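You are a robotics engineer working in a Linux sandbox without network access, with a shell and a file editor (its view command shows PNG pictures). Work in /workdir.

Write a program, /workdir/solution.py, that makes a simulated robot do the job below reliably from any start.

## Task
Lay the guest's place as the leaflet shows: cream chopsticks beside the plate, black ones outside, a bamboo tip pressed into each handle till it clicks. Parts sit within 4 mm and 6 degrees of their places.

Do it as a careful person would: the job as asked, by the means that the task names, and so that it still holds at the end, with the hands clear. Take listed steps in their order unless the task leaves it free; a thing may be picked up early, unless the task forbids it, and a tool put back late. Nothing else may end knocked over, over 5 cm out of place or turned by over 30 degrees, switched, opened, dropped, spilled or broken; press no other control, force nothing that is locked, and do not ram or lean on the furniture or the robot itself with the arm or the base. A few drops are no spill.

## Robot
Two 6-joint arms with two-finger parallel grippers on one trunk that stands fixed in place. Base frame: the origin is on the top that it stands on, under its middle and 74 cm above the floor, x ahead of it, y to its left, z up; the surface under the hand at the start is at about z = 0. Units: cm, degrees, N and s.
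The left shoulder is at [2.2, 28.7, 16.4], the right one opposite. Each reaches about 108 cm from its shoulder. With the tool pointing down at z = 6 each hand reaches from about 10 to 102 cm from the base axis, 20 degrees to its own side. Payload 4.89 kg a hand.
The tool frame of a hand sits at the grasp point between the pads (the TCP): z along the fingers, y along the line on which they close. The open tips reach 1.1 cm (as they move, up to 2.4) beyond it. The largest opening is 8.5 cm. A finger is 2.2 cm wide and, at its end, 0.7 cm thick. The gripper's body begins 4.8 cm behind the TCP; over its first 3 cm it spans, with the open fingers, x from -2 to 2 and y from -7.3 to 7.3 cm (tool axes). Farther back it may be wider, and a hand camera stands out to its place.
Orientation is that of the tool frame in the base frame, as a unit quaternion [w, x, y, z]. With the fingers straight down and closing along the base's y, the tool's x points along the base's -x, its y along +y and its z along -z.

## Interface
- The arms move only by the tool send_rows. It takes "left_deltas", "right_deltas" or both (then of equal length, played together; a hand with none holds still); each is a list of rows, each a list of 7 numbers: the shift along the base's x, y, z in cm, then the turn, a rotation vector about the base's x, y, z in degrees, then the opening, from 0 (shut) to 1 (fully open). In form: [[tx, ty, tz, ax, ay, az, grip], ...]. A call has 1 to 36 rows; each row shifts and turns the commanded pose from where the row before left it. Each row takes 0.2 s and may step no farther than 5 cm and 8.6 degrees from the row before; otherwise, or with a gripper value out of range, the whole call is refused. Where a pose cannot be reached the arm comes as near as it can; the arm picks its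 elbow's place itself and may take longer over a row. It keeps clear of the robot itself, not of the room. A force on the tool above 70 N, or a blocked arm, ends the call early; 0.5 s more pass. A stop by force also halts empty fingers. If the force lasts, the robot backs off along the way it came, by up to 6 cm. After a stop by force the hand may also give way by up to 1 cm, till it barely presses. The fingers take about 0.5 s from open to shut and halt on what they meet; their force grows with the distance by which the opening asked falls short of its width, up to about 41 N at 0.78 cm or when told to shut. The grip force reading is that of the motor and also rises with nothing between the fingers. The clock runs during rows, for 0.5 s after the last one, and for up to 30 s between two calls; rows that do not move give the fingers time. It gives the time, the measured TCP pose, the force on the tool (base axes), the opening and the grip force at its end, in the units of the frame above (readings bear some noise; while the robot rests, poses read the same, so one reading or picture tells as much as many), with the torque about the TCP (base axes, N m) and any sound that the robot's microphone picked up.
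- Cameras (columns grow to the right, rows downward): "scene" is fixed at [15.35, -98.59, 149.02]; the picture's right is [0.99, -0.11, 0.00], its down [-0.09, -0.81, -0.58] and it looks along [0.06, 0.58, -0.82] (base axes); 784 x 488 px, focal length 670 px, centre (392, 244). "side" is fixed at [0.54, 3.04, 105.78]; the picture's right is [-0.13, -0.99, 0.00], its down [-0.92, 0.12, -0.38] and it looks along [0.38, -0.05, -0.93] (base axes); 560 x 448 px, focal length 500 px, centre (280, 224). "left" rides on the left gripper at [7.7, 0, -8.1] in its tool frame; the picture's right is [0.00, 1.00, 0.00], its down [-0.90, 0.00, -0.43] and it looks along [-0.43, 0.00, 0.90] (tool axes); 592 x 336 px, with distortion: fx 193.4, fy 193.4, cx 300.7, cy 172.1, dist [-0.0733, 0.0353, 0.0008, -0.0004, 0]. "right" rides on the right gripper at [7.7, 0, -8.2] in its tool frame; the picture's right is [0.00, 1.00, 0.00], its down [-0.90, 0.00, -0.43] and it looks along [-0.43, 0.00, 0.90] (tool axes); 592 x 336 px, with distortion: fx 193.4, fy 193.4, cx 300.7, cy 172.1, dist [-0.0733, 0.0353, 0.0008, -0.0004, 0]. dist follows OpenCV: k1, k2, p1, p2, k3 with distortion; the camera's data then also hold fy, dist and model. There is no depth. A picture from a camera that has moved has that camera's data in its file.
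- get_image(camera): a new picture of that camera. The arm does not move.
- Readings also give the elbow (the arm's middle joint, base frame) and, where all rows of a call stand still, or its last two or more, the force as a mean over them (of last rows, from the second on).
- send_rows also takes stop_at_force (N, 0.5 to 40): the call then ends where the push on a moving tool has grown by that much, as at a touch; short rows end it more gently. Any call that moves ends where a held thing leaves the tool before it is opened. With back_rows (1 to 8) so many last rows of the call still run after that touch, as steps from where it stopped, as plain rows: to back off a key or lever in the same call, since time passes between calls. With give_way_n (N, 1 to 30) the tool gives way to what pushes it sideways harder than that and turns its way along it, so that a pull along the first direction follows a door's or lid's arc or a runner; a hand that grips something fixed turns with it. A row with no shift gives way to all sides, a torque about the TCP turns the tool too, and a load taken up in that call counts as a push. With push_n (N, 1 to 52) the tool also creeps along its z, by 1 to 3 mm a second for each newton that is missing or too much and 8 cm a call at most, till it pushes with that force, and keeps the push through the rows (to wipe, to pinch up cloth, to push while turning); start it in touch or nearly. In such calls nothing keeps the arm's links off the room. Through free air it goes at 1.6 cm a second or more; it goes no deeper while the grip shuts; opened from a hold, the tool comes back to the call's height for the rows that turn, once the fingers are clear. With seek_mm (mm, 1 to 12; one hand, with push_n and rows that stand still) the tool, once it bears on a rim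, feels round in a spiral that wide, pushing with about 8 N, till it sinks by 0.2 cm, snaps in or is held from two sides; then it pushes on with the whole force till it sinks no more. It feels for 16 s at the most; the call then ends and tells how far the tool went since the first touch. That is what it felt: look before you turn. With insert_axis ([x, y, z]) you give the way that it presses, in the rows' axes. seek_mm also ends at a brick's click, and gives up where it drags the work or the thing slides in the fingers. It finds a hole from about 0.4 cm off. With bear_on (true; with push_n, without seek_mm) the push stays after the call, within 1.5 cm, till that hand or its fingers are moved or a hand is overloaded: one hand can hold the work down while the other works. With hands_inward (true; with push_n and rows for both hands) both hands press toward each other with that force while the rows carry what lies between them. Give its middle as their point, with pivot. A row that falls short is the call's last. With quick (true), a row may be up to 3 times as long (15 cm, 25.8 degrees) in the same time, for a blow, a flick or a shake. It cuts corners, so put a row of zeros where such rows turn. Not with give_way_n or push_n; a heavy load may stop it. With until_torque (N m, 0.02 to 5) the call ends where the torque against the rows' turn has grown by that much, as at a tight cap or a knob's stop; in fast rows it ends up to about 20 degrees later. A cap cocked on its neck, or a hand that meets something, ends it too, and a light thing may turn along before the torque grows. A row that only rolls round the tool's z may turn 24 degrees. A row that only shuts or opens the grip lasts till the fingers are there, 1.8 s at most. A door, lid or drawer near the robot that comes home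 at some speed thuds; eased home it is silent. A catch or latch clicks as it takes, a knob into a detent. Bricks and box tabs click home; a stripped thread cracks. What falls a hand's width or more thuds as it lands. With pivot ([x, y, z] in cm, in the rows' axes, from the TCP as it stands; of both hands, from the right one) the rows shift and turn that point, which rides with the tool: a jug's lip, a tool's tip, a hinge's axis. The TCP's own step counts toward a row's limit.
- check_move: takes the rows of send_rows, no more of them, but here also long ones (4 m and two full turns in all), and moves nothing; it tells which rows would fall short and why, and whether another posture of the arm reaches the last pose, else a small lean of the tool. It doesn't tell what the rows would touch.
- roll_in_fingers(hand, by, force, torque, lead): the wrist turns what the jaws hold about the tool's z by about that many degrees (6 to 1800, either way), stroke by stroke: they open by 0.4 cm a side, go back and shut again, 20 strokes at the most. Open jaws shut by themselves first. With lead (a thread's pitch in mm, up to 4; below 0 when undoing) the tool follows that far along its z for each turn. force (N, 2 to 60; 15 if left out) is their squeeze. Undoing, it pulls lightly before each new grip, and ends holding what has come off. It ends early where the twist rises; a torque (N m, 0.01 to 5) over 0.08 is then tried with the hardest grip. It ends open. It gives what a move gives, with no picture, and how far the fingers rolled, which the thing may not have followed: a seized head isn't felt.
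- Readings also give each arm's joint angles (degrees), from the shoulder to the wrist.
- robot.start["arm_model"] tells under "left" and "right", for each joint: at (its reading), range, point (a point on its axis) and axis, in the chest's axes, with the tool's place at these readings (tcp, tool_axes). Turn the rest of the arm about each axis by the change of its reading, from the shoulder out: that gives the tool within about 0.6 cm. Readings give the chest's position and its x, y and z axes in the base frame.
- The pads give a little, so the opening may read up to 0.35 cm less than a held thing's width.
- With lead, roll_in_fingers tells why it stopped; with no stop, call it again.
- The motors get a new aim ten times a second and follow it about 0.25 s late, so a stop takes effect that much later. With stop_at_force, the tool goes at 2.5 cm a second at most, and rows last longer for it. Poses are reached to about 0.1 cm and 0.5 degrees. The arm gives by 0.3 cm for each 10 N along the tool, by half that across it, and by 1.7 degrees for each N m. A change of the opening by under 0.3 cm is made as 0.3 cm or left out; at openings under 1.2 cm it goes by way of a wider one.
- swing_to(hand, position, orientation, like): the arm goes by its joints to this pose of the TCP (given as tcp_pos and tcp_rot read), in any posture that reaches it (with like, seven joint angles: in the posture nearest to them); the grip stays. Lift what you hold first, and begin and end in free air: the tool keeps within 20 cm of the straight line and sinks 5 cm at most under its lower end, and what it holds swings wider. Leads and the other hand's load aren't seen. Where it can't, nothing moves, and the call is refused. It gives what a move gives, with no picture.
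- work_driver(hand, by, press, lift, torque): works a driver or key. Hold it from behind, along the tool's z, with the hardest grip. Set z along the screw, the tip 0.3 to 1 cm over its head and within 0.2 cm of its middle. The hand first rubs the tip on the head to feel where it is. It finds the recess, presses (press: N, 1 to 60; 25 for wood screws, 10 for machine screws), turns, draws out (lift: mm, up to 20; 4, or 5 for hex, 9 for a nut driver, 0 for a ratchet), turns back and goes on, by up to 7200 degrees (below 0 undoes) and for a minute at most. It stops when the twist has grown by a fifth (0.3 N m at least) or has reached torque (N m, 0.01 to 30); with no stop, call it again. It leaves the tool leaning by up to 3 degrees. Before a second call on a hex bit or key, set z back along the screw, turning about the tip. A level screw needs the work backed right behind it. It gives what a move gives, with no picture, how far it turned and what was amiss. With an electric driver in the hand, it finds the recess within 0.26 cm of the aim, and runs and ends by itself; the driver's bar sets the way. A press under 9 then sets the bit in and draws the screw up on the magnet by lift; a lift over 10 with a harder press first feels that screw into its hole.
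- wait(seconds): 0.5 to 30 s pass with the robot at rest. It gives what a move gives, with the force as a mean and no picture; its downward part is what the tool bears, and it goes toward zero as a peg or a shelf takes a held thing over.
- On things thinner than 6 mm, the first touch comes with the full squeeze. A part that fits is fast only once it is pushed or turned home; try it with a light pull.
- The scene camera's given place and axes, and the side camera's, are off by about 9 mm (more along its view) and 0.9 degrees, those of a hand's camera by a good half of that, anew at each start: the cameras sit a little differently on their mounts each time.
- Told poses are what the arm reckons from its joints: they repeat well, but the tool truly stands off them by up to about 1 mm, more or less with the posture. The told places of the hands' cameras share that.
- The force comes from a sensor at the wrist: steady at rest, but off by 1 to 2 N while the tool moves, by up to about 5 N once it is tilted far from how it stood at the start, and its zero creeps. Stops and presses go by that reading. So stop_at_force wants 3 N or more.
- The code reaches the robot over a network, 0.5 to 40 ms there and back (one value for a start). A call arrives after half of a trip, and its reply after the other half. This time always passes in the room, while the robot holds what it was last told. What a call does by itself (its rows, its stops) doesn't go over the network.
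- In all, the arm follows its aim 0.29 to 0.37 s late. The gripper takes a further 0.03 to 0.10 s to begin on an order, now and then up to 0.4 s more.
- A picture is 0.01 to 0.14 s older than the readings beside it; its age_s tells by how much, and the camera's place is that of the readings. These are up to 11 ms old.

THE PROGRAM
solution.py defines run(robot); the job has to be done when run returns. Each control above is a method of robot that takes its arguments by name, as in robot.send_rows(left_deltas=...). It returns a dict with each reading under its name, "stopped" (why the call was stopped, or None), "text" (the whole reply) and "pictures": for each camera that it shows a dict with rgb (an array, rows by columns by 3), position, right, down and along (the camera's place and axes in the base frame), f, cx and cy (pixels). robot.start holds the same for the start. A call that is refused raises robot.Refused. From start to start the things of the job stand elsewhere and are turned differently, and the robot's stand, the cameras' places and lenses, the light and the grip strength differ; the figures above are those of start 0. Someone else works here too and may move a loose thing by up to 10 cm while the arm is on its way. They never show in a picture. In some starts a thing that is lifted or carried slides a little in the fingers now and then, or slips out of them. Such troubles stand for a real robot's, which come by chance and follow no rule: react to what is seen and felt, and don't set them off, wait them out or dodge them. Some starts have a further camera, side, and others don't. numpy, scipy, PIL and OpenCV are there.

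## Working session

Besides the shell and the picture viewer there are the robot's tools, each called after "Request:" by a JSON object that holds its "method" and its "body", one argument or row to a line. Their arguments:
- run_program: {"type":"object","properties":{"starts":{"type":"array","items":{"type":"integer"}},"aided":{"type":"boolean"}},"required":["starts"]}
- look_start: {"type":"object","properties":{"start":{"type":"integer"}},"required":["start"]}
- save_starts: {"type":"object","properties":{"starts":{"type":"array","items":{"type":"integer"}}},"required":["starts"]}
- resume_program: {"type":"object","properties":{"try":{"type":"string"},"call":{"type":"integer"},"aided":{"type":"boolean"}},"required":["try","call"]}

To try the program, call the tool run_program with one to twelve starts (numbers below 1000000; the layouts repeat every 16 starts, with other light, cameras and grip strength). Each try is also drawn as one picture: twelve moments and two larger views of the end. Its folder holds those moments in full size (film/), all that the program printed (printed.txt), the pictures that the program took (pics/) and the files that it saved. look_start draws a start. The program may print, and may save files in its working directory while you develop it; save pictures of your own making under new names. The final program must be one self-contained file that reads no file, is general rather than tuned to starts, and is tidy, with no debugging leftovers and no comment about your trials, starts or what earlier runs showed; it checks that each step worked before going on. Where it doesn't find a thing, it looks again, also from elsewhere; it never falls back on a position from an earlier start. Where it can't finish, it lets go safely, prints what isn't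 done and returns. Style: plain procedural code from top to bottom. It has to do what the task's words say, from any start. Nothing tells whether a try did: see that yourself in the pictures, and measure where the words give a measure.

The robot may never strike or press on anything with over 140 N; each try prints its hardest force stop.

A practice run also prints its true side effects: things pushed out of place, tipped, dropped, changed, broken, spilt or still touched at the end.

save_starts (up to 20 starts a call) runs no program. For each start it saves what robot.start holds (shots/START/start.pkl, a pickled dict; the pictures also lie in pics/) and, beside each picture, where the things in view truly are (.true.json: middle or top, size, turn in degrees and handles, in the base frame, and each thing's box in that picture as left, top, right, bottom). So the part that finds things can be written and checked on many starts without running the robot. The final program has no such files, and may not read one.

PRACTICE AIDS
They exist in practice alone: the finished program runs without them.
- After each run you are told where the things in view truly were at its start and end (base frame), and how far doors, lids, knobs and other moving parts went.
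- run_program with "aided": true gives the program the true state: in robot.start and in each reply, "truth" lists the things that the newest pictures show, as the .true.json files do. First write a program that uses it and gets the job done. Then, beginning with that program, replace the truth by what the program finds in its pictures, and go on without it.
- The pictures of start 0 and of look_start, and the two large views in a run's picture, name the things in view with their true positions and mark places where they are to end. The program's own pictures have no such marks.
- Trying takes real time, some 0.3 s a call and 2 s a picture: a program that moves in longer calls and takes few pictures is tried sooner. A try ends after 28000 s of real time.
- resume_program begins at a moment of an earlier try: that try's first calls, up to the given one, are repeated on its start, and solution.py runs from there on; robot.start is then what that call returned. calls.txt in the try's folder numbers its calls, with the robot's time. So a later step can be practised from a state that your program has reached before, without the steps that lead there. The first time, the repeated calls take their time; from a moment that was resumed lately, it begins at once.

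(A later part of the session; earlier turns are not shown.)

```bash
cd /workdir/dev; wc -l *.py; cat mk.sh; cat p1_base.py
```

```text
    57 aid.py
    33 cal.py
   124 dbg.py
    20 dn.py
    39 ds.py
    57 dv.py
    40 e1.py
   204 e2.py
     4 ed.py
    50 kin.py
   287 p1_base.py
    87 p2_board.py
   123 p3_things.py
   134 p4_search.py
   200 p5_plan.py
   144 p6_survey.py
   226 p7_steps.py
    21 probe1.py
    66 sim.py
    29 t10.py
    12 t11.py
     9 t12.py
    14 t13.py
    16 t14.py
    17 t15.py
     9 t16.py
    20 t17.py
    18 t18.py
    12 t19.py
    15 t7.py
    23 t8.py
    20 t9.py
     9 t9b.py
    37 tf.py
    26 ts.py
  2202 total
#!/bin/bash
cd /workdir/dev
case $1 in
 dbg) cat p[0-9]_*.py dbg.py > ../solution.py;;
 survey) cat p[0-9]_*.py dbg.py > ../solution.py; echo "STOP_AFTER_SURVEY = True" >> ../solution.py;;
 final) cat p[0-9]_*.py > ../solution.py;;
esac
python3 -m pyflakes ../solution.py 2>/dev/null; python3 -c "import ast;ast.parse(open('/workdir/solution.py').read())"; wc -l ../solution.py
"""Lay a guest's place: chopstick rest, handles, bamboo tips, cup and plate, in the leaflet's order.

A hand pose is [x, y, z, yaw, tilt, lean] (cm, degrees). At zero angles the fingers point down, close
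along y, and the camera sits behind them, looking towards +x. Tilt turns the hand about the line on
which it closes (its top goes forward), lean turns it sideways.
The place of a thing is [x, y, z, yaw, slope]. Board points are (u, v, height), as the guest sees them.
"""
from contextlib import suppress
from itertools import islice
from types import SimpleNamespace

import cv2
import numpy as np
from scipy import ndimage
from scipy.optimize import least_squares
from scipy.spatial.transform import Rotation

HANDS = ("left", "right")
SIDE = {"left": 1, "right": -1}
HOME = {"left": np.array([34.0, 35, 35, 0, 0, 0]), "right": np.array([30.0, -62, 30, 0, 0, 0])}
UP = np.array([0.0, 0.0, 1.0])
CAMERA = np.array([7.7, 0.0, -8.15])
JAWS = 8.5
FINGER_REACH = 2.43
FINGER_HALF = 1.1

BOARD_TOP = 1.0
BORDER_HALF = (16.36, 13.385)
PLATE_SPOT, PLATE_RING = (-7.76, -4.79), 7.3
CUP_SPOT, CUP_RING = (-7.76, 8.18), 3.01
REST_SPOT, FRAME_HALF, FRAME_TOP = (8.2, 5.47), (6.415, 1.337), 0.285
LANES = (3.7, 6.3, 10.1, 12.7)
DASH_V, BUTT_V = -10.77, -10.5

ORIGIN = np.zeros(5)
STICK_SLOPE = 4.1
SEATED = 11.15
JOINING_HEIGHT = 2.15
TOLERANCE = 0.28
ROUNDS = 10
# Places for a hand's camera, sweep by sweep: ahead of the board's middle, out to the hand's side, height and yaw.
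SWEEPS = ([(2, out, 30, 90) for out in (3, 13, 23, 33, 43)],
          [(ahead, out, 30, 0) for out in (7, 21, 35) for ahead in (-3, 8)],
          [(7, out, 25, 90) for out in (8, 18, 28, 38, 48)])
HANDLES = ("cream", "black")
STICKS = (*HANDLES, "tip")

# Half length, half width, half height and the radius of the rounding.
SHAPES = {"rest": (6.2, 1.1, 0.9, 0.0), "cream": (8.25, 0.45, 0.45, 0.0), "black": (8.25, 0.45, 0.45, 0.0),
          "tip": (4.33, 0.3, 0.3, 0.0), "cup": (0.0, 0.0, 2.6, 2.8), "plate": (0.0, 0.0, 1.2, 7.0)}
# The height of a part's middle on its tray, the jaws' opening round it and their width when they hold it.
STORED = {"rest": 1.4, "cream": 2.2, "black": 2.2, "tip": 2.0, "cup": 3.1, "plate": 1.7}
OPENING = {"rest": 3.2, "cream": 1.45, "black": 1.45, "tip": 1.35, "cup": 8.5, "plate": 1.6}
GRIPPED = {"rest": 2.2, "cream": 0.9, "black": 0.9, "tip": 0.55, "cup": 5.5, "plate": 0.5}
# The evidence from which on a thing counts as found.
SURE = {"rest": 0.7, "cream": 0.7, "black": 0.5, "tip": 0.85, "cup": 0.8, "plate": 0.7}
RIMS = {"cup": (2.83, 2.49), "plate": (7.0,)}
# How far below its top a thing's rounded edges show.
ROUNDING = {"rest": 0.12, "cream": 0.13, "black": 0.13, "tip": 0.0, "cup": 0.07, "plate": 0.33}
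FERRULE = 6.85
TIP_RADII = ((-3.12, -3.08, 4.3), (0.215, 0.29, 0.16))
NOTCH_EDGES = (1.11, 2.69, 3.71, 5.29)
REST_PROFILE = ((0.3, 0.9), (0.8, 0.9), (1.9, 0.1), (3.0, 0.9), (3.4, 0.9), (4.5, 0.1), (5.6, 0.9))

# Colours, as logarithms against the table's grey: red and blue over green, their spread, and the
# brightness at which a likeness begins and at which it is full.
COLOURS = {"rest": (-0.19, -0.09, 0.15, -1.4, -0.6), "cream": (0.05, -0.08, 0.17, -0.5, 0.5),
           "black": (0.0, 0.0, 0.14, 0.5, -0.7), "tip": (0.14, -0.33, 0.2, -0.9, -0.1),
           "cup": (0.03, -0.09, 0.17, -0.9, 0.3), "plate": (0.03, -0.09, 0.17, -0.9, 0.3),
           "board": (1.4, -0.1, 0.8, -3.0, -2.5)}

# What a fit to the gold lines may change of the board's place (5 numbers) and the camera's mount (6).
# A turn of the mount about the hand's axis is left out with the board: the two look just the same.
FREE_BOARD = np.eye(11)[[0, 1, 3]]
FREE_BOTH = np.vstack([FREE_BOARD, np.eye(11)[5:9], np.r_[np.zeros(9), 0.90, 0.43]])
FREE_CAMERA = 0.1 * np.eye(11)[5:]
PROFILE = np.arange(-18, 18.01, 0.25)
CELL = 0.25
GROUND = np.stack(np.meshgrid(np.arange(0, 72, CELL), np.arange(-66, 66, CELL), [0.0], indexing="ij"), -1)[:, :, 0]


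class Setback(Exception):
    """Something is not as expected: the hands let go and the table is looked over again."""


# ---------------------------------------------------------------- geometry

def wrap(angle, period=360.0):
    return (angle + period / 2) % period - period / 2


def heading(yaw, slope=0.0):
    yaw, slope = np.radians([yaw, slope])
    return np.array([np.cos(yaw) * np.cos(slope), np.sin(yaw) * np.cos(slope), np.sin(slope)])


def bearing(vector):
    return np.degrees(np.arctan2(vector[1], vector[0]))


def thing_axes(place):
    """Columns: along the thing, to its left, up."""
    along, left = heading(place[3], place[4]), heading(place[3] + 90)
    return np.column_stack([along, left, np.cross(along, left)])


def to_base(place, points):
    return np.asarray(points, float) @ thing_axes(place).T + place[:3]


def to_thing(place, points):
    return (np.asarray(points, float) - place[:3]) @ thing_axes(place)


def tool_axes(pose):
    return Rotation.from_euler("ZYX", pose[3:], degrees=True).as_matrix() * [-1, 1, -1]


def pose_of(position, axes):
    return np.r_[position, Rotation.from_matrix(axes * [-1, 1, -1]).as_euler("ZYX", degrees=True)]


def carried(pose, start, end):
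    """The hand pose that brings a thing, held at that pose, from one place to another."""
    return pose_of(to_base(end, to_thing(start, pose[:3])), thing_axes(end) @ thing_axes(start).T @ tool_axes(pose))


def riding(place, start, end):
    """Where a held thing is once the hand has gone from one pose to another."""
    turn = tool_axes(end) @ tool_axes(start).T
    along = turn @ thing_axes(place)[:, 0]
    return np.r_[end[:3] + turn @ (place[:3] - start[:3]), bearing(along), np.degrees(np.arcsin(along[2]))]


def moved(pose, shift):
    return np.r_[pose[:3] + shift, pose[3:]]


def backed(pose, distance):
    return moved(pose, -distance * tool_axes(pose)[:, 2])


def displaced(place, along=0.0, left=0.0, up=0.0, yaw=0.0, slope=0.0):
    return np.r_[to_base(place, [along, left, up]), place[3] + yaw, place[4] + slope]


def turned_about(place):
    return np.r_[place[:3], place[3] + 180, -place[4]]


def camera_pose(point, yaw, tilt):
    """The pose that has the hand's camera at the point."""
    pose = np.r_[point, yaw, tilt, 0.0]
    return moved(pose, -tool_axes(pose) @ CAMERA)


# ---------------------------------------------------------------- motion

def reading(job, hand, name):
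    return np.array(job.reply[f"{hand}_{name}"], float)


def measured_pose(job, hand):
    w, x, y, z = reading(job, hand, "tcp_rot")
    return unwound(hand, pose_of(reading(job, hand, "tcp_pos"), Rotation.from_quat([x, y, z, w]).as_matrix()))


def shoulder(hand):
    return np.array([6.0, 42.0 * SIDE[hand], 16.4])


def arm_heading(hand, pose):
    """The direction in which the arm stretches from its base for this pose."""
    wrist = backed(pose, 24.2)[:3] - shoulder(hand)
    return bearing(wrist) + SIDE[hand] * np.degrees(np.arcsin(min(1.0, 13.4 / np.hypot(*wrist[:2]))))


def wrist_joints(hand, pose):
    """The arm's last three joints, from the hand inwards."""
    sideways = heading(arm_heading(hand, pose) + 90)
    link = np.cross(tool_axes(pose)[:, 2], sideways)
    return np.cumsum([backed(pose, 24.2)[:3], -10.0 * link / np.linalg.norm(link), 12.7 * SIDE[hand] * sideways], 0)


def unwound(hand, pose):
    """The same pose, with the yaw that the last joint reaches without passing its stop."""
    middle = arm_heading(hand, pose)
    return np.r_[pose[:3], middle + wrap(pose[3] - middle), pose[4:]]


def rows_through(start, poses, grip, step, turn):
    rows = []
    for pose in poses:
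        change = pose - start
        count = max(1, int(np.ceil(max(np.linalg.norm(change[:3]) / step, np.linalg.norm(change[3:]) / turn))))
        for k in range(count):
            before, after = (tool_axes(start + change * j / count) for j in (k, k + 1))
            rows.append([*change[:3] / count, *Rotation.from_matrix(after @ before.T).as_rotvec(degrees=True), grip])
        start = pose
    return [[float(value) for value in row] for row in rows]


def send(job, hand, rows, **options):
    """Plays the rows. True if they were cut short."""
    try:
        job.reply = job.robot.send_rows(**{f"{hand}_deltas": rows}, **options)
    except job.robot.Refused as refusal:
        raise Setback(f"a move of the {hand} hand was refused") from refusal
    if job.reply["stopped"]:
        job.aim = {each: measured_pose(job, each) for each in HANDS}
    return bool(job.reply["stopped"])


def go(job, hand, *poses, step=4.0, turn=7.0, **options):
    """Moves through the poses in free air."""
    poses = [unwound(hand, pose) for pose in poses]
    rows = rows_through(job.aim[hand], poses, job.grip[hand], step, turn)
    stopped = any(send(job, hand, rows[k:k + 36], **options) for k in range(0, len(rows), 36))
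    job.aim[hand] = measured_pose(job, hand)
    miss = job.aim[hand] - poses[-1]
    if stopped or np.linalg.norm(miss[:3]) > 0.7 or np.abs(miss[3:]).max() > 3:
        raise Setback(f"the {hand} hand was held up on its way")
    job.aim[hand] = poses[-1] + miss / 2


def feel(job, hand, shift, force, step=0.1):
    """Shifts the hand slowly, till the push on it has grown by the force. True at such a touch."""
    rows = rows_through(job.aim[hand], [moved(job.aim[hand], shift)], job.grip[hand], max(step, np.linalg.norm(shift) / 35), 1)
    touched = send(job, hand, rows, stop_at_force=force)
    job.aim[hand] = measured_pose(job, hand)
    return touched


def set_jaws(job, hand, width):
    if job.grip[hand] != width / JAWS:
        job.grip[hand] = width / JAWS
        send(job, hand, [[0.0] * 6 + [job.grip[hand]]])


def reachable(job, **paths):
    """Whether the arms can follow these paths, one hand after the other, and keep clear of each other."""
    rows = {hand: rows_through(job.aim[hand], [unwound(hand, pose) for pose in path], job.grip[hand], 100.0, 60.0)
            for hand, path in paths.items()}
    turns = {f"{hand}_deltas": [row if mover == hand else [0.0] * 6 + [job.grip[hand]] for mover in rows for row in rows[mover]]
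             for hand in rows}
    try:
        return "every row is in reach" in job.robot.check_move(**turns)["text"]
    except job.robot.Refused:
        return False


# ---------------------------------------------------------------- cameras

def look(job, hand):
    """A picture from the hand's camera, placed by the hand's own pose so that the two agree."""
    job.reply = {**job.reply, **job.robot.get_image(camera=hand)}
    picture, pose = job.reply["pictures"][hand], measured_pose(job, hand)
    view = SimpleNamespace(hand=hand, rgb=picture["rgb"].astype(np.float32), grey=job.grey[hand], layers={}, tcp=pose[:3],
                           told_at=pose[:3] + tool_axes(pose) @ CAMERA, jaws=float(reading(job, hand, "width")),
                           told_axes=Rotation.from_matrix([picture["right"], picture["down"], picture["along"]]).as_matrix(),
                           focal=np.array([picture["f"], picture.get("fy", picture["f"])]),
                           centre=np.array([picture["cx"], picture["cy"]]), dist=picture.get("dist", np.zeros(5)))
    return mounted(view, job.mount[hand])


def mounted(view, mount):
    """The view, corrected for how the camera sits on its mount (shift and turn in its own axes)."""
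    view.at = view.told_at + mount[:3] @ view.told_axes
    view.axes = Rotation.from_rotvec(mount[3:], degrees=True).as_matrix() @ view.told_axes
    return view


def project(view, points):
    local = (points - view.at) @ view.axes.T
    depth = np.maximum(local[..., 2], 0.1)
    x, y = np.clip(local[..., 0] / depth, -2.2, 2.2), np.clip(local[..., 1] / depth, -2.2, 2.2)
    k1, k2, p1, p2, k3 = view.dist
    r2 = x * x + y * y
    radial = 1 + r2 * (k1 + r2 * (k2 + r2 * k3))
    bent = [x * radial + 2 * p1 * x * y + p2 * (r2 + 2 * x * x), y * radial + p1 * (r2 + 2 * y * y) + 2 * p2 * x * y]
    return np.stack(bent, -1) * view.focal + view.centre


def sample(image, pixels):
    flat = pixels.reshape(len(pixels), -1, 2).astype(np.float32)
    values = cv2.remap(image, flat, None, cv2.INTER_LINEAR, borderMode=cv2.BORDER_REPLICATE)
    return values.reshape(pixels.shape[:-1] + image.shape[2:]).astype(np.float32)
```

```bash
cd /workdir/dev; cat p7_steps.py; cat dbg.py
```

```text
# ---------------------------------------------------------------- taking and laying

def holds(job, hand, part):
    return abs(reading(job, hand, "width") - GRIPPED[part.kind]) < 0.3


def take(job, hand, part, grasp):
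    """Looks at the part from close by, grips it and checks the grip."""
    travel(job, hand, backed(carried(grasp, ORIGIN, part.place), 4.5))
    views = [look(job, hand)]
    part.place = sight(views, part.kind, part.place, (2.5, 1.0, 0, 5, 0))
    if part.kind == "tip" and facing(views, part.kind, part.place) < 0:
        raise Setback(f"the {part.name} lies the other way round")
    pose = carried(grasp, ORIGIN, part.place)
    go(job, hand, backed(pose, 4.0))
    if feel(job, hand, (pose - job.aim[hand])[:3], 5.0, step=0.2):
        short = np.linalg.norm((pose - job.aim[hand])[:3])
        go(job, hand, backed(job.aim[hand], 0.25 if short < 1.2 else 3.0), step=0.3)
        if short >= 1.2:
            raise Setback(f"something is in the way to the {part.name}")
    job.load[hand] = SimpleNamespace(part=part, pose=measured_pose(job, hand), home=job.aim[hand])
    set_jaws(job, hand, 0.0)
    if not holds(job, hand, part):
        raise Setback(f"the fingers did not get the {part.name}")


def sight_load(job, hand, views, slack):
    """Sees how the part sits in the fingers now, as far as there are views of it."""
    load, pose = job.load[hand], measured_pose(job, hand)
    if not holds(job, hand, load.part):
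        raise Setback(f"the {load.part.name} has slipped")
    load.part.place, load.pose = riding(load.part.place, load.pose, pose), pose
    if views:
        load.part.place = sight(views, load.part.kind, load.part.place, slack)


def release(job, hand):
    """Opens the fingers and draws them off the part."""
    load, job.load[hand] = job.load[hand], None
    load.part.place = riding(load.part.place, load.pose, measured_pose(job, hand))
    set_jaws(job, hand, OPENING[load.part.kind])
    go(job, hand, backed(job.aim[hand], 4.5), step=0.7)


def set_down(job, hand, part, spot, turn=0.0, slide=2.5):
    """Lines the held part up above its place and lowers it till it stands; the rest has to sink into its frame.

    The fingers hide too much of the cup and the plate to see how they sit.
    """
    load = job.load[hand]
    for _ in range(4):
        views = [] if part.kind in RIMS else [look(job, hand)]
        for view in views:
            sight_board(job, view)
        sight_load(job, hand, views, (slide, 0.3, 0, 0.5, 0))
        goal = target(job, spot, turn)
        pose = carried(load.pose, part.place, goal)
        go(job, hand, np.r_[pose[:2], job.aim[hand][2], pose[3:]], step=0.5, turn=2.0)
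        feel(job, hand, (pose[2] - 0.7 - job.aim[hand][2]) * UP, 3.0)
        if part.kind == "rest" and 0.22 < job.aim[hand][2] - pose[2] < 0.8:
            send(job, hand, [[0.0] * 6 + [job.grip[hand]]] * 2, push_n=8, seek_mm=3, insert_axis=[0, 0, -1])
            job.aim[hand] = measured_pose(job, hand)
        if part.kind != "rest" or job.aim[hand][2] - pose[2] < 0.22:
            release(job, hand)
            part.place[[2, 4]] = goal[[2, 4]]
            job.covered.add(part.kind)
            return
        go(job, hand, moved(job.aim[hand], 1.5 * UP), step=0.5)
    raise Setback(f"the {part.name} does not settle in its place")


def carry(job, part, spot):
    """Brings the part to a spot on the board. Gives the hand that did it."""
    hand, grasp, turn = plan_carry(job, part, spot)
    take(job, hand, part, grasp)
    go(job, hand, moved(job.aim[hand], 2 * UP), step=0.5)
    above = unwound(hand, moved(carried(job.load[hand].pose, part.place, target(job, spot, turn)), 2 * UP))
    if np.hypot(*(above - job.aim[hand])[:2]) > 1.5 or abs(above[3] - job.aim[hand][3]) > 10:
        travel(job, hand, above)
    set_down(job, hand, part, spot, turn)
    return hand


def lay(job, part):
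    for tolerance in (0.2, 0.24, TOLERANCE, TOLERANCE):
        if inspect(job, carry(job, part, part.goal), part, tolerance):
            return
    raise Setback(f"the {part.name} does not stay in its place")


# ---------------------------------------------------------------- joining

def look_from_aside(job, hand, handle):
    """A view of the handle's mouth from the side, which shows how high the other hand holds the tip."""
    near = np.sign(to_thing(handle.place, shoulder(hand))[1])
    points = [to_base(handle.place, [along, 13 * side, 14]) for along in (0, -4, -8) for side in (near, -near)]
    poses = [camera_pose(point, handle.place[3], -10) for point in points]
    return look_from(job, hand, [pose for pose in poses if reachable(job, **{hand: [moved(pose, 5 * UP), pose]})])


def press_home(job, hand, tip, rise):
    """Presses the tip along the handle, aiming that much above its mouth. True if it clicked; if not, draws it back."""
    load, axis = job.load[hand], thing_axes(tip.mate.place)[:, 0]
    go(job, hand, *(carried(load.pose, tip.place, displaced(tip.mate.place, SEATED + gap, up=rise)) for gap in (3.2, 1.85)), step=0.5, turn=2.0)
    start = job.aim[hand]
    for _ in range(2):
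        feel(job, hand, -2.6 * axis, 14)
        depth = (start - job.aim[hand])[:3] @ axis
        if "snap" in job.reply["text"] or "click" in job.reply["text"]:
            feel(job, hand, 0.05 * (reading(job, hand, "ft_force") @ axis) * axis, 40, step=0.3)
            return True
        if not 1.4 < depth < 2.5:
            break
    feel(job, hand, (depth + 1.8) * axis, 40, step=0.3)
    return False


def join(job, tip):
    """One hand holds the handle just clear of where it lies while the other presses the tip into it."""
    handle = tip.mate
    spot, hand, grasp, hold = plan_joining(job, tip)
    helper = other(hand)
    if spot is not handle.goal:
        carry(job, handle, spot)
        park(job, helper)
        set_jaws(job, hand, OPENING["tip"])
        set_jaws(job, helper, OPENING[handle.kind])
    take(job, hand, tip, grasp)
    go(job, hand, moved(job.aim[hand], 2 * UP), step=0.5)
    travel(job, hand, carried(job.load[hand].pose, tip.place, displaced(joining_place(job, spot), SEATED + 3.6, up=0.5)))
    for rise in (0.0, 0.0, -0.15, 0.15):
        aside = look_from_aside(job, helper, handle)
        take(job, helper, handle, hold)
        go(job, helper, moved(job.aim[helper], (joining_place(job, spot) - target(job, spot))[:3]), step=0.15)
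        view = look(job, hand)
        sight_board(job, view)
        for each in (view, aside):
            fit_board([each], job.board, job.mount[each.hand], job.covered, FREE_CAMERA)
        sight_load(job, hand, [view, aside], (1.5, 0.3, 1.0, 0, 7))
        sight_load(job, helper, [view], (0.8, 0.5, 0, 1.5, 0))
        tip.clicked = press_home(job, hand, tip, rise)
        if tip.clicked:
            release(job, hand)
        set_down(job, helper, handle, spot, slide=0.0)
        if tip.clicked:
            park(job, helper)
            return None if inspect(job, hand, handle, 0.24) else lay(job, handle)
    raise Setback(f"the {tip.name} does not click home")


def let_go(job):
    """Puts down what the hands hold, where it came from if they can get there, and lifts them."""
    for hand in sorted(HANDS, key=lambda hand: not (job.load[hand] and job.load[hand].part.kind == "tip")):
        load = job.load[hand]
        if load and holds(job, hand, load.part):
            if np.hypot(*(job.aim[hand] - load.home)[:2]) > 1.0:
                path = way_to(job, hand, moved(load.home, 2 * UP))
                if path:
                    go(job, hand, *path, step=2.0, turn=5.0)
            feel(job, hand, min(load.home[2] - 1.0 - job.aim[hand][2], -0.3) * UP, 3.0)
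        if load:
            release(job, hand)
    for hand in HANDS:
        if job.aim[hand][2] < 14:
            go(job, hand, backed(job.aim[hand], 14 - job.aim[hand][2]), step=2.0)


# ---------------------------------------------------------------- the job

def new_part(name, kind, goal, mate=None):
    return SimpleNamespace(name=name, kind=kind, goal=goal, mate=mate, place=None, clicked=False, done=False, setbacks=0)


def list_parts():
    """The parts in the leaflet's order, each with its place on the board."""
    handles = [new_part(f"{kind} handle {k + 1}", kind, (u, BUTT_V + 8.3, 1.04, 90, STICK_SLOPE))
               for k, (kind, u) in enumerate(zip(("cream", "cream", "black", "black"), LANES))]
    tips = [new_part(f"tip {k + 1}", "tip", (u, BUTT_V + 8.3 + SEATED, 1.85, 90, STICK_SLOPE), handles[k])
            for k, u in enumerate(LANES)]
    for tip in tips:
        tip.mate.mate = tip
    return [new_part("chopstick rest", "rest", (*REST_SPOT, 0.9, 0, 0)), *handles, *tips,
            new_part("cup", "cup", (*CUP_SPOT, 2.6, 0, 0)), new_part("plate", "plate", (*PLATE_SPOT, 1.2, 0, 0))]


def work(job):
    """Looks the table over and does what is still to do. True if there was nothing."""
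    let_go(job)
    survey(job)
    undone = [part for part in job.parts if not part.done]
    for part in undone:
        try:
            if not part.clicked:
                (join if part.kind == "tip" else lay)(job, part)
        except Setback:
            part.setbacks += 1
            raise
        part.done = True
    return not undone


def run(robot):
    job = SimpleNamespace(robot=robot, reply=robot.start, parts=list_parts(), board=None, covered=set(), fixtures=[], table=None,
                          aim={}, grip=dict.fromkeys(HANDS, 1.0), load=dict.fromkeys(HANDS),
                          mount=dict.fromkeys(HANDS, np.zeros(6)), grey=dict.fromkeys(HANDS, np.full(3, 110.0)))
    for hand in HANDS:
        job.aim[hand] = measured_pose(job, hand)
    for hand in HANDS:
        raised = np.r_[job.aim[hand][:2], max(job.aim[hand][2], 35.0), job.aim[hand][3:]]
        go(job, hand, raised, np.r_[38.0, raised[1:]])
    for _ in range(ROUNDS):
        try:
            if work(job):
                break
        except Setback as setback:
            print(f"Setback: {setback}.")
    try:
        let_go(job)
        for hand in HANDS:
            park(job, hand)
    except Setback as setback:
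        print(f"Setback: {setback}.")
    undone = [part.name for part in job.parts if not part.done]
    print("Not done: " + ", ".join(undone) + "." if undone else "The place is laid.")


# ======== debugging wrappers (development only)
import pickle, sys, time, traceback, builtins
np.set_printoptions(precision=2, suppress=True, linewidth=220)
_LOG = open('log.txt', 'w', buffering=1)
def log(*a): builtins.print(*a, file=_LOG)
def print(*a): log('!!', *a); builtins.print(*a)
def kind_of(name):
    for k, n in (('cream', 'cream'), ('black', 'black'), ('tip', 'bamboo'), ('rest', 'k rest'), ('plate', 'plate'), ('cup', 'cup'), ('board', 'board')):
        if n in name: return k
def tplace(t):
    k = kind_of(t['name']); c = list(t['centre'])
    if k in ('cream', 'black', 'tip'): return np.array(c + [t['yaw'] + 90, 90 - t['tilt']], float)
    if k == 'board': c[2] = 1.0
    return np.array(c + [t['yaw'], t['tilt']], float)
class Stop(Exception): pass
class Spy:
    def __init__(s, robot): s.r = robot; s.last = {}; s.n = {}
    def __getattr__(s, name):
        f = getattr(s.r, name)
        if name not in ('get_image', 'send_rows', 'check_move', 'wait'): return f
        def g(**k):
            s.n[name] = s.n.get(name, 0) + 1
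            s.last[name] = r = f(**k); return r
        return g
_look, _send, _run, _reachable, _sight, _go, _inspect, _survey, _feel = look, send, run, reachable, sight, go, inspect, survey, feel
ROUNDS = 5; _N = [0]; _JOB = [None]; STOP_AFTER_SURVEY = False
def _stack(n=4):
    f = sys._getframe(2); names = []
    while f and len(names) < n:
        if not f.f_code.co_name.startswith(('<', '_', 'wrapped')) and f.f_code.co_name not in ('run', 'look_from', 'work', 'paths') and f.f_code.co_name not in names: names.append(f.f_code.co_name)
        f = f.f_back
    return names
def look(job, hand):
    _JOB[0] = job
    v = _look(job, hand)
    v.truth = job.robot.last['get_image'].get('truth') or []
    if _N[0] == 0: log('get_image keys', list(job.robot.last['get_image']))
    d = {a: b for a, b in vars(v).items() if a != 'layers'}
    d['rgb'] = v.rgb.astype(np.uint8); d['aim'] = job.aim[hand]; d['by'] = _stack(3)
    d['board'] = job.board; d['mount'] = dict(job.mount); d['t'] = job.reply.get('t'); d['covered'] = set(job.covered)
    d['parts'] = [(p.name, p.kind, p.place) for p in job.parts]; d['pose'] = measured_pose(job, hand)
    d['load'] = {h: l and (l.part.name, l.part.kind, riding(l.part.place, l.pose, measured_pose(job, h))) for h, l in job.load.items()}
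    pickle.dump(d, open(f'v{_N[0]:03d}.pkl', 'wb')); log(f'  [v{_N[0]:03d} {hand} {" ".join(d["by"])} call {sum(job.robot.n.values())}]'); _N[0] += 1
    return v
def _terr(truth, kind, place):
    ts = [tplace(t) for t in truth if kind_of(t['name']) == kind]
    if not ts: return None
    t = min(ts, key=lambda t: np.linalg.norm(t[:3] - place[:3]))
    if kind in RIMS: return np.r_[place[:3] - t[:3], t[4]]
    return np.r_[to_thing(t, place[:3]), wrap(place[3] - t[3], 180 if kind == 'rest' else 360), place[4] - t[4]]
def sight(views, kind, place, slack):
    try: f = _sight(views, kind, place, slack)
    except Setback:
        log('     sight FAILED', kind, 'exp-truth', _terr(views[0].truth, kind, place)); raise
    log('     sight', kind, 'moved', np.r_[to_thing(place, f[:3]), f[3:] - place[3:]], 'err', _terr(views[0].truth, kind, f), 'clar', np.array([clarity(v, kind, f) for v in views]))
    return f
def inspect(job, hand, part, tolerance):
    e = _inspect(job, hand, part, tolerance); truth = job.robot.last['get_image'].get('truth') or []
    b = [tplace(t) for t in truth if kind_of(t['name']) == 'board']
    log('     inspect', part.name, e, to_thing(job.board, part.place[:3])[:2] - part.goal[:2], 'board err', (job.board - b[0])[[0, 1]] if b else None)
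    return e
def survey(job):
    t = time.process_time(); log('== survey t', job.reply['t']); truth = {}
    n0 = _N[0]
    try: _survey(job)
    except Setback as e:
        if not STOP_AFTER_SURVEY: raise
        print(e)
    finally:
        for k in range(n0, _N[0]):
            for x in pickle.load(open(f'v{k:03d}.pkl', 'rb'))['truth']: truth[x['name'], tuple(x['centre'])] = x
        log('   board', job.board, 'mount', job.mount, 'cpu', round(time.process_time() - t), 'leaf', job.fixtures and job.fixtures[0][0])
        for p in job.parts: log('   stock', p.name, p.place, p.done, None if p.place is None else _terr(list(truth.values()), p.kind, p.place))
    if STOP_AFTER_SURVEY: raise Stop
def send(job, hand, rows, **o):
    s = _send(job, hand, rows, **o)
    extra = [l for l in job.reply['text'].split('\n') if not l.startswith(('t:', 'left_', 'right_', 'chest', 'left joints', 'right joints', 'truth'))]
    if extra: log('  >>', job.reply['t'], hand, ' '.join(_stack()[1:]), ':', ' | '.join(extra).replace("the force on the tool changed by as much as was asked; the commanded pose now lies on the row's line, as far along as the tool got", 'touch')[:300], reading(job, hand, 'ft_force'), reading(job, hand, 'width'))
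    return s
def go(job, hand, *poses, **o):
    try: _go(job, hand, *poses, **o)
    finally:
        miss = measured_pose(job, hand) - unwound(hand, poses[-1])
        if np.abs(miss[:3]).max() > 0.06 or np.abs(miss[3:]).max() > 0.4: log('     miss', hand, _stack(2), miss)
def feel(job, hand, shift, force, **o):
    a = job.aim[hand]; r = _feel(job, hand, shift, force, **o); d = (job.aim[hand] - a)[:3]; n = np.linalg.norm(shift) + 1e-9
    log('     feel', hand, _stack(1), 'asked %.2f went %.2f' % (n, d @ shift / n), 'aside', d - shift * (d @ shift) / n / n, r, reading(job, hand, 'ft_force'))
    return r
def reachable(job, **paths):
    r = _reachable(job, **paths)
    if not r: log('   unreach', _stack(2), {h: np.round(p[-1]) for h, p in paths.items()}, job.robot.last['check_move']['text'].replace('\n', ' ')[:110])
    return r
def _traced(name):
    f = globals()[name]
    def wrapped(job, part, *a):
        if name in ('lay', 'join'): log('==', name, part.name, part.place, 't', job.reply['t'])
        r = f(job, part, *a)
        if name.startswith('plan'): log('   plan', r)
        return r
    globals()[name] = wrapped
for _name in ('lay', 'join', 'plan_carry', 'plan_joining'): _traced(_name)
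def _verdict(job):
    truth = job.robot.get_image(camera='scene').get('truth') or []
    for k in range(_N[0] - 1, -1, -1):
        have = {}
        for t in truth: have[t['name']] = have.get(t['name'], 0) + 1
        older = pickle.load(open(f'v{k:03d}.pkl', 'rb'))['truth']
        truth += [t for t in older if t['name'] not in have]
    b = [tplace(t) for t in truth if kind_of(t['name']) == 'board']
    if not b: return
    b = np.r_[b[0][:3], job.board[3], 0]; out = []
    for p in job.parts:
        ts = [to_thing(b, tplace(t)[:3]) - p.goal[:3] for t in truth if kind_of(t['name']) == p.kind]
        out.append(min((np.linalg.norm(t) for t in ts), default=99)); log('final', p.name, min(ts, key=np.linalg.norm) if ts else None)
    print('errors', np.array(out))
def run(robot):
    spy = Spy(robot); t = time.time()
    try: _run(spy)
    except Stop: pass
    except Exception: print(traceback.format_exc()[-600:])
    if not STOP_AFTER_SURVEY: _verdict(_JOB[0])
    print('calls', spy.n, 'real', round(time.time() - t), 'cpu', round(time.process_time()))
```

```bash
cd /workdir/dev; cat p2_board.py p3_things.py
```

```text
def in_sight(view, points):
    """Which points fall in the part of the picture that the gripper leaves free."""
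    column, row = np.moveaxis(project(view, points), -1, 0)
    local = (points - view.at) @ view.axes.T
    inside = (local[..., 2] > 4) & (np.abs(column - 296) < 288) & (np.abs(row - 154) < 146)
    aside = np.abs(column - project(view, view.tcp)[0])
    gap = 7.6 * view.jaws - 2
    return inside & ~((row > 192) & (aside > gap) & (aside < gap + 45 + 1.9 * np.maximum(row - 225, 0)))


def crossings(view, points, tangents):
    """The pixels of points on lines, and the lines' normals in the picture (to their right, seen from above)."""
    pixels = project(view, points)
    along = project(view, points + 0.05 * tangents) - pixels
    return pixels, along[:, ::-1] * [-1, 1] / (np.linalg.norm(along, axis=1, keepdims=True) + 1e-9)


def profiles(image, pixels, normals):
    """Samples the image across lines, at the PROFILE steps."""
    across = pixels[:, None] + PROFILE[:, None] * normals[:, None]
    return np.mean([sample(image, across + k * normals[:, None, ::-1] * [-1, 1]) for k in (-1.5, -0.5, 0.5, 1.5)], 0)


def peaks(response, reach):
    """Where each profile's response peaks within the reach, and how high; zero if it only rises to an end."""
    near = np.abs(PROFILE) <= reach + 0.25
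    response = response[:, near]
    best = response[:, 1:-1].argmax(1) + 1
    before, top, after = (response[np.arange(len(best)), best + k] for k in (-1, 0, 1))
    between = np.clip(0.5 * (before - after) / np.minimum(before - 2 * top + after, -1e-9), -1, 1)
    return PROFILE[near][best] + between / 4, np.where((top >= before) & (top >= after), top, 0.0)


def softened(errors, scale):
    """The errors, with the large ones scaled down so that outliers do not pull a fit."""
    return np.sign(errors) * scale * np.sqrt(np.log1p((errors / scale) ** 2))


# ---------------------------------------------------------------- the board

def gold_lines(covered):
    """Points on the board's gold lines, with the lines' directions, but for those that parts cover."""
    lines = [([u, DASH_V, 0], [1, 0, 0]) for u in LANES if "cream" not in covered]
    for kind, (u, v), radius in (("plate", PLATE_SPOT, PLATE_RING), ("cup", CUP_SPOT, CUP_RING)):
        if kind not in covered:
            lines += [(heading(angle) * radius + [u, v, 0], heading(angle + 90)) for angle in np.arange(0, 360, 45 / radius)]
    boxes = [((0, 0), BORDER_HALF, 0.0)] + ([] if "rest" in covered else [(REST_SPOT, FRAME_HALF, FRAME_TOP)])
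    for (u, v), (a, b), z in boxes:
        for side in (-1, 1):
            lines += [([u + t, v + side * b, z], [1, 0, 0]) for t in np.arange(0.7 - a, a - 0.6, 0.6)]
            lines += [([u + side * a, v + t, z], [0, 1, 0]) for t in np.arange(0.7 - b, b - 0.6, 0.6)]
    return np.array(lines, float).transpose(1, 0, 2)


def trace_lines(view, board, lines, reach):
    """The line points that show in the view, with the pixels where they do and their normals."""
    points = to_base(board, lines[0])
    pixels, normals = crossings(view, points, lines[1] @ thing_axes(board).T)
    gold = profiles(view.rgb[..., 1] - view.rgb[..., 2], pixels, normals)
    offsets, strength = peaks(-ndimage.gaussian_filter1d(gold, 6.0, axis=1, order=2) * 36, reach)
    seen = in_sight(view, points)
    seen &= strength > max(1.5, 0.3 * np.percentile(strength[seen], 75) if seen.any() else 0)
    return lines[0][seen], (pixels + offsets[:, None] * normals)[seen], normals[seen]


def fit_board(views, board, mount, covered, free, reaches=(6, 3, 1.5)):
    """Fits the board's place and the camera's mount, as far as they are free, to the gold lines.

    Also gives how many of the lines' points agree.
    """
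    lines, state = gold_lines(covered), np.r_[board, mount]

    def misfit(change):
        trial = state + change @ free
        errors = [np.sum((project(mounted(view, trial[5:]), to_base(trial[:5], points)) - pixels) * normals, 1)
                  for view, (points, pixels, normals) in zip(views, traces)]
        return np.r_[softened(np.concatenate(errors), reach / 5), 0.3 * change]

    for reach in reaches:
        traces = [trace_lines(mounted(view, state[5:]), state[:5], lines, reach) for view in views]
        fit = least_squares(misfit, np.zeros(len(free)))
        state = state + fit.x @ free
    for view in views:
        mounted(view, state[5:])
    return state[:5], state[5:], int(np.sum(np.abs(fit.fun[:-len(free)]) < 0.35))


# ---------------------------------------------------------------- the things

def layers(view, kind):
    """For each pixel, from 0 to 255, how much its colour is that of the kind of thing; then its colour."""
    if kind not in view.layers:
        red, green, blue = np.moveaxis(np.log((cv2.GaussianBlur(view.rgb, (0, 0), 0.6) + 8) / (view.grey + 8)), -1, 0)
        redness, blueness, spread, faint, full = COLOURS[kind]
        tint = np.hypot(red - green - redness, blue - green - blueness) / spread
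        likeness = np.clip((green - faint) / (full - faint), 0, 1) / (1 + tint ** 4)
        if kind == "rest":  # its glaze flares white, where the board's flares pink
            likeness = np.maximum(likeness, np.clip((view.rgb.min(2) - 170) / 70, 0, 1) * (view.rgb[..., 1] > view.rgb[..., 0] - 10))
        view.layers[kind] = np.dstack([255 * likeness, view.rgb]).astype(np.uint8)
    return view.layers[kind]


def outline(kind, eye):
    """A thing's edges as seen from the eye, in its own frame.

    Gives points, the edges' directions (anticlockwise round the thing) and weights: 1 where the thing's
    colour ends at a side, 3 where it does at an end, 0 on other edges.
    """
    length, width, height, radius = SHAPES[kind]
    edges = []
    for angle in range(0, 360, 8) if radius else ():
        bare = kind == "plate" or heading(angle) @ eye < radius + 0.15 * eye[2]
        edges += [(*(heading(angle) * r + height * UP), *heading(angle + 90), bare and r == RIMS[kind][0]) for r in RIMS[kind]]
    for side in () if radius else (-1, 1):
        forth, over = (-side, 0, 0), (0, side, 0)
        if kind == "tip":
            flank = side * np.array([eye[2], -eye[1]]) / np.hypot(eye[1], eye[2])
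            edges += [(x, *flank * np.interp(x, *TIP_RADII), *forth, 1) for x in np.arange(-4.0, 4.1, 0.3)]
            edges += [(side * 4.3, y, 0.2 * np.sign(length - side * eye[0]), *over, 3) for y in (-0.03, -0.01, 0.01, 0.03)]
            continue
        if kind == "rest":
            sides = [(end * x, side * 1.07, z, *forth, 1) for end in (-1, 1) for x, z in REST_PROFILE]
            ends = [(side * 5.92, y, height, *over, 3) for y in (-0.6, 0.0, 0.6)]
            edges += [(side * x, y, height, *over, 0) for x in NOTCH_EDGES for y in (-0.6, 0.0, 0.6)]
        else:
            sides = [(x, side * 0.42, height, *forth, x < FERRULE) for x in [*np.arange(-7.8, 6.8, 0.65), *np.arange(7.0, 8.2, 0.22)]]
            ends = [(side * 8.2 + 0.02, y, height, *over, 3 * (side < 0)) for y in (-0.18, -0.06, 0.06, 0.18)]
            edges += [(FERRULE, side * y, height, 0, 1, 0, 0) for y in (0.03, 0.08, 0.13, 0.18, 0.23)]
        for top, face_shows in ((sides, side * eye[1] > width + 0.1 * eye[2]), (ends, side * eye[0] > length + 0.1 * eye[2])):
            edges += [(*edge[:6], 0) for edge in top] + [(*edge[:2], -height, *edge[3:]) for edge in top[::2]] if face_shows else top
    edges = np.array(edges, float)
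    return edges[:, :3] - np.outer(edges[:, 2] > 0, ROUNDING[kind] * UP), edges[:, 3:6], edges[:, 6]


def edges_in(view, kind, place):
    """The thing's edges in the view: their pixels, outward normals and weights, how far the pixels move
    for each unit of displacement, and the pixels to a centimetre there."""
    points, tangents, weights = outline(kind, to_thing(place, view.at))
    seen = in_sight(view, to_base(place, points))
    points, tangents = points[seen], tangents[seen]
    pixels, normals = crossings(view, to_base(place, points), tangents @ thing_axes(place).T)
    rates = np.array([project(view, to_base(displaced(place, *step), points)) - pixels for step in 0.01 * np.eye(5)]) * 100
    return SimpleNamespace(pixels=pixels, normals=normals, weights=weights[seen], rates=rates, along=points[:, 0],
                           scale=view.focal[0] / np.linalg.norm(to_base(place, points) - view.at, axis=1))


def standing_out(view, kind, place, trials, width):
    """For each trial displacement, how clearly the thing's colour ends within the width of its outline, plus how
    strong the picture's edges are there (each from 0 to 1)."""
    edges = edges_in(view, kind, place)
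    if len(edges.pixels) < 12:
        return np.zeros(len(trials))
    pixels = edges.pixels + np.tensordot(trials, edges.rates, 1)
    outward = edges.normals * np.maximum(width * edges.scale, 1.0)[:, None]
    step = sample(layers(view, kind), pixels - outward) - sample(layers(view, kind), pixels + outward)
    contrast = np.abs(step[..., 1]) + np.abs(step[..., 2]) + np.abs(step[..., 3])
    contrast = np.average(contrast / (contrast + 60), 1, np.maximum(edges.weights, 1))
    return contrast + (np.average(step[..., 0] / 255, 1, edges.weights) if np.count_nonzero(edges.weights) > 7 else contrast / 2)


def match(views, kind, place, slack, effort=1.0):
    """The place, within the slack (along, left, up, yaw, slope), at which the thing stands out best in the views.
    Of two places that look alike, the nearer wins."""
    dice = np.random.default_rng(0)
    for count, share, width in ((2500 * np.count_nonzero(slack), 1.0, 0.2), (3000, 0.4, 0.12), (2000, 0.15, 0.06)):
        trials = dice.uniform(-1, 1, (int(count * effort), 5)) * slack * share
        trials[0] = 0
        scores = sum(standing_out(view, kind, place, trials, width) for view in views) - 0.05 * np.hypot(*trials[:, :2].T)
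        place = displaced(place, *trials[scores.argmax()])
    return place


def trace_edges(view, edges, reach):
    """How many pixels outside the outline the picture's edges lie, and how far each is to be trusted (0 to 1)."""
    slopes = ndimage.gaussian_filter1d(profiles(view.rgb, edges.pixels, edges.normals), 3.0, axis=1, order=1)
    offsets, strength = peaks(4 * np.linalg.norm(slopes, axis=2), reach)
    return offsets, np.sqrt(np.clip((strength - 1.5) / 6, 0, 1))


def refine(views, kind, place, slack):
    """Fits the place to the edges in the pictures, to a fraction of a pixel; the outline may look a little swollen or shrunk."""
    free = np.flatnonzero(slack)
    for reach in (2.0, 1.25):
        rates, offsets = [np.zeros((0, len(free) + 1))], [np.zeros(0)]
        for view in views:
            edges = edges_in(view, kind, place)
            if len(edges.pixels):
                found, trust = trace_edges(view, edges, reach)
                rates.append(np.c_[np.sum(edges.rates[free] * edges.normals, 2).T, edges.weights > 0] * trust[:, None])
                offsets.append(found * trust)
        rates, offsets = np.vstack(rates), np.concatenate(offsets)
        fit = least_squares(lambda step: np.r_[softened(rates @ step - offsets, 0.5), 0.3 * step / np.r_[slack[free], 0.5]],
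                            np.zeros(len(free) + 1))
        place = displaced(place, *np.clip(fit.x[:-1] @ np.eye(5)[free], -slack, slack))
    return place


def clarity(view, kind, place):
    """How clearly the thing shows there, by its colour and its edges: 0.6 to 1.5 if it does."""
    return standing_out(view, kind, place, np.zeros((1, 5)), 0.18)[0]


def fit_thing(views, kind, place, slack):
    """The thing's place, within about the slack (along, left, up, yaw, slope) of the given one."""
    slack = np.array(slack, float)
    if kind in RIMS:
        slack[1], slack[3:] = slack[0], 0
    return refine(views, kind, match(views, kind, place, slack), slack)
```

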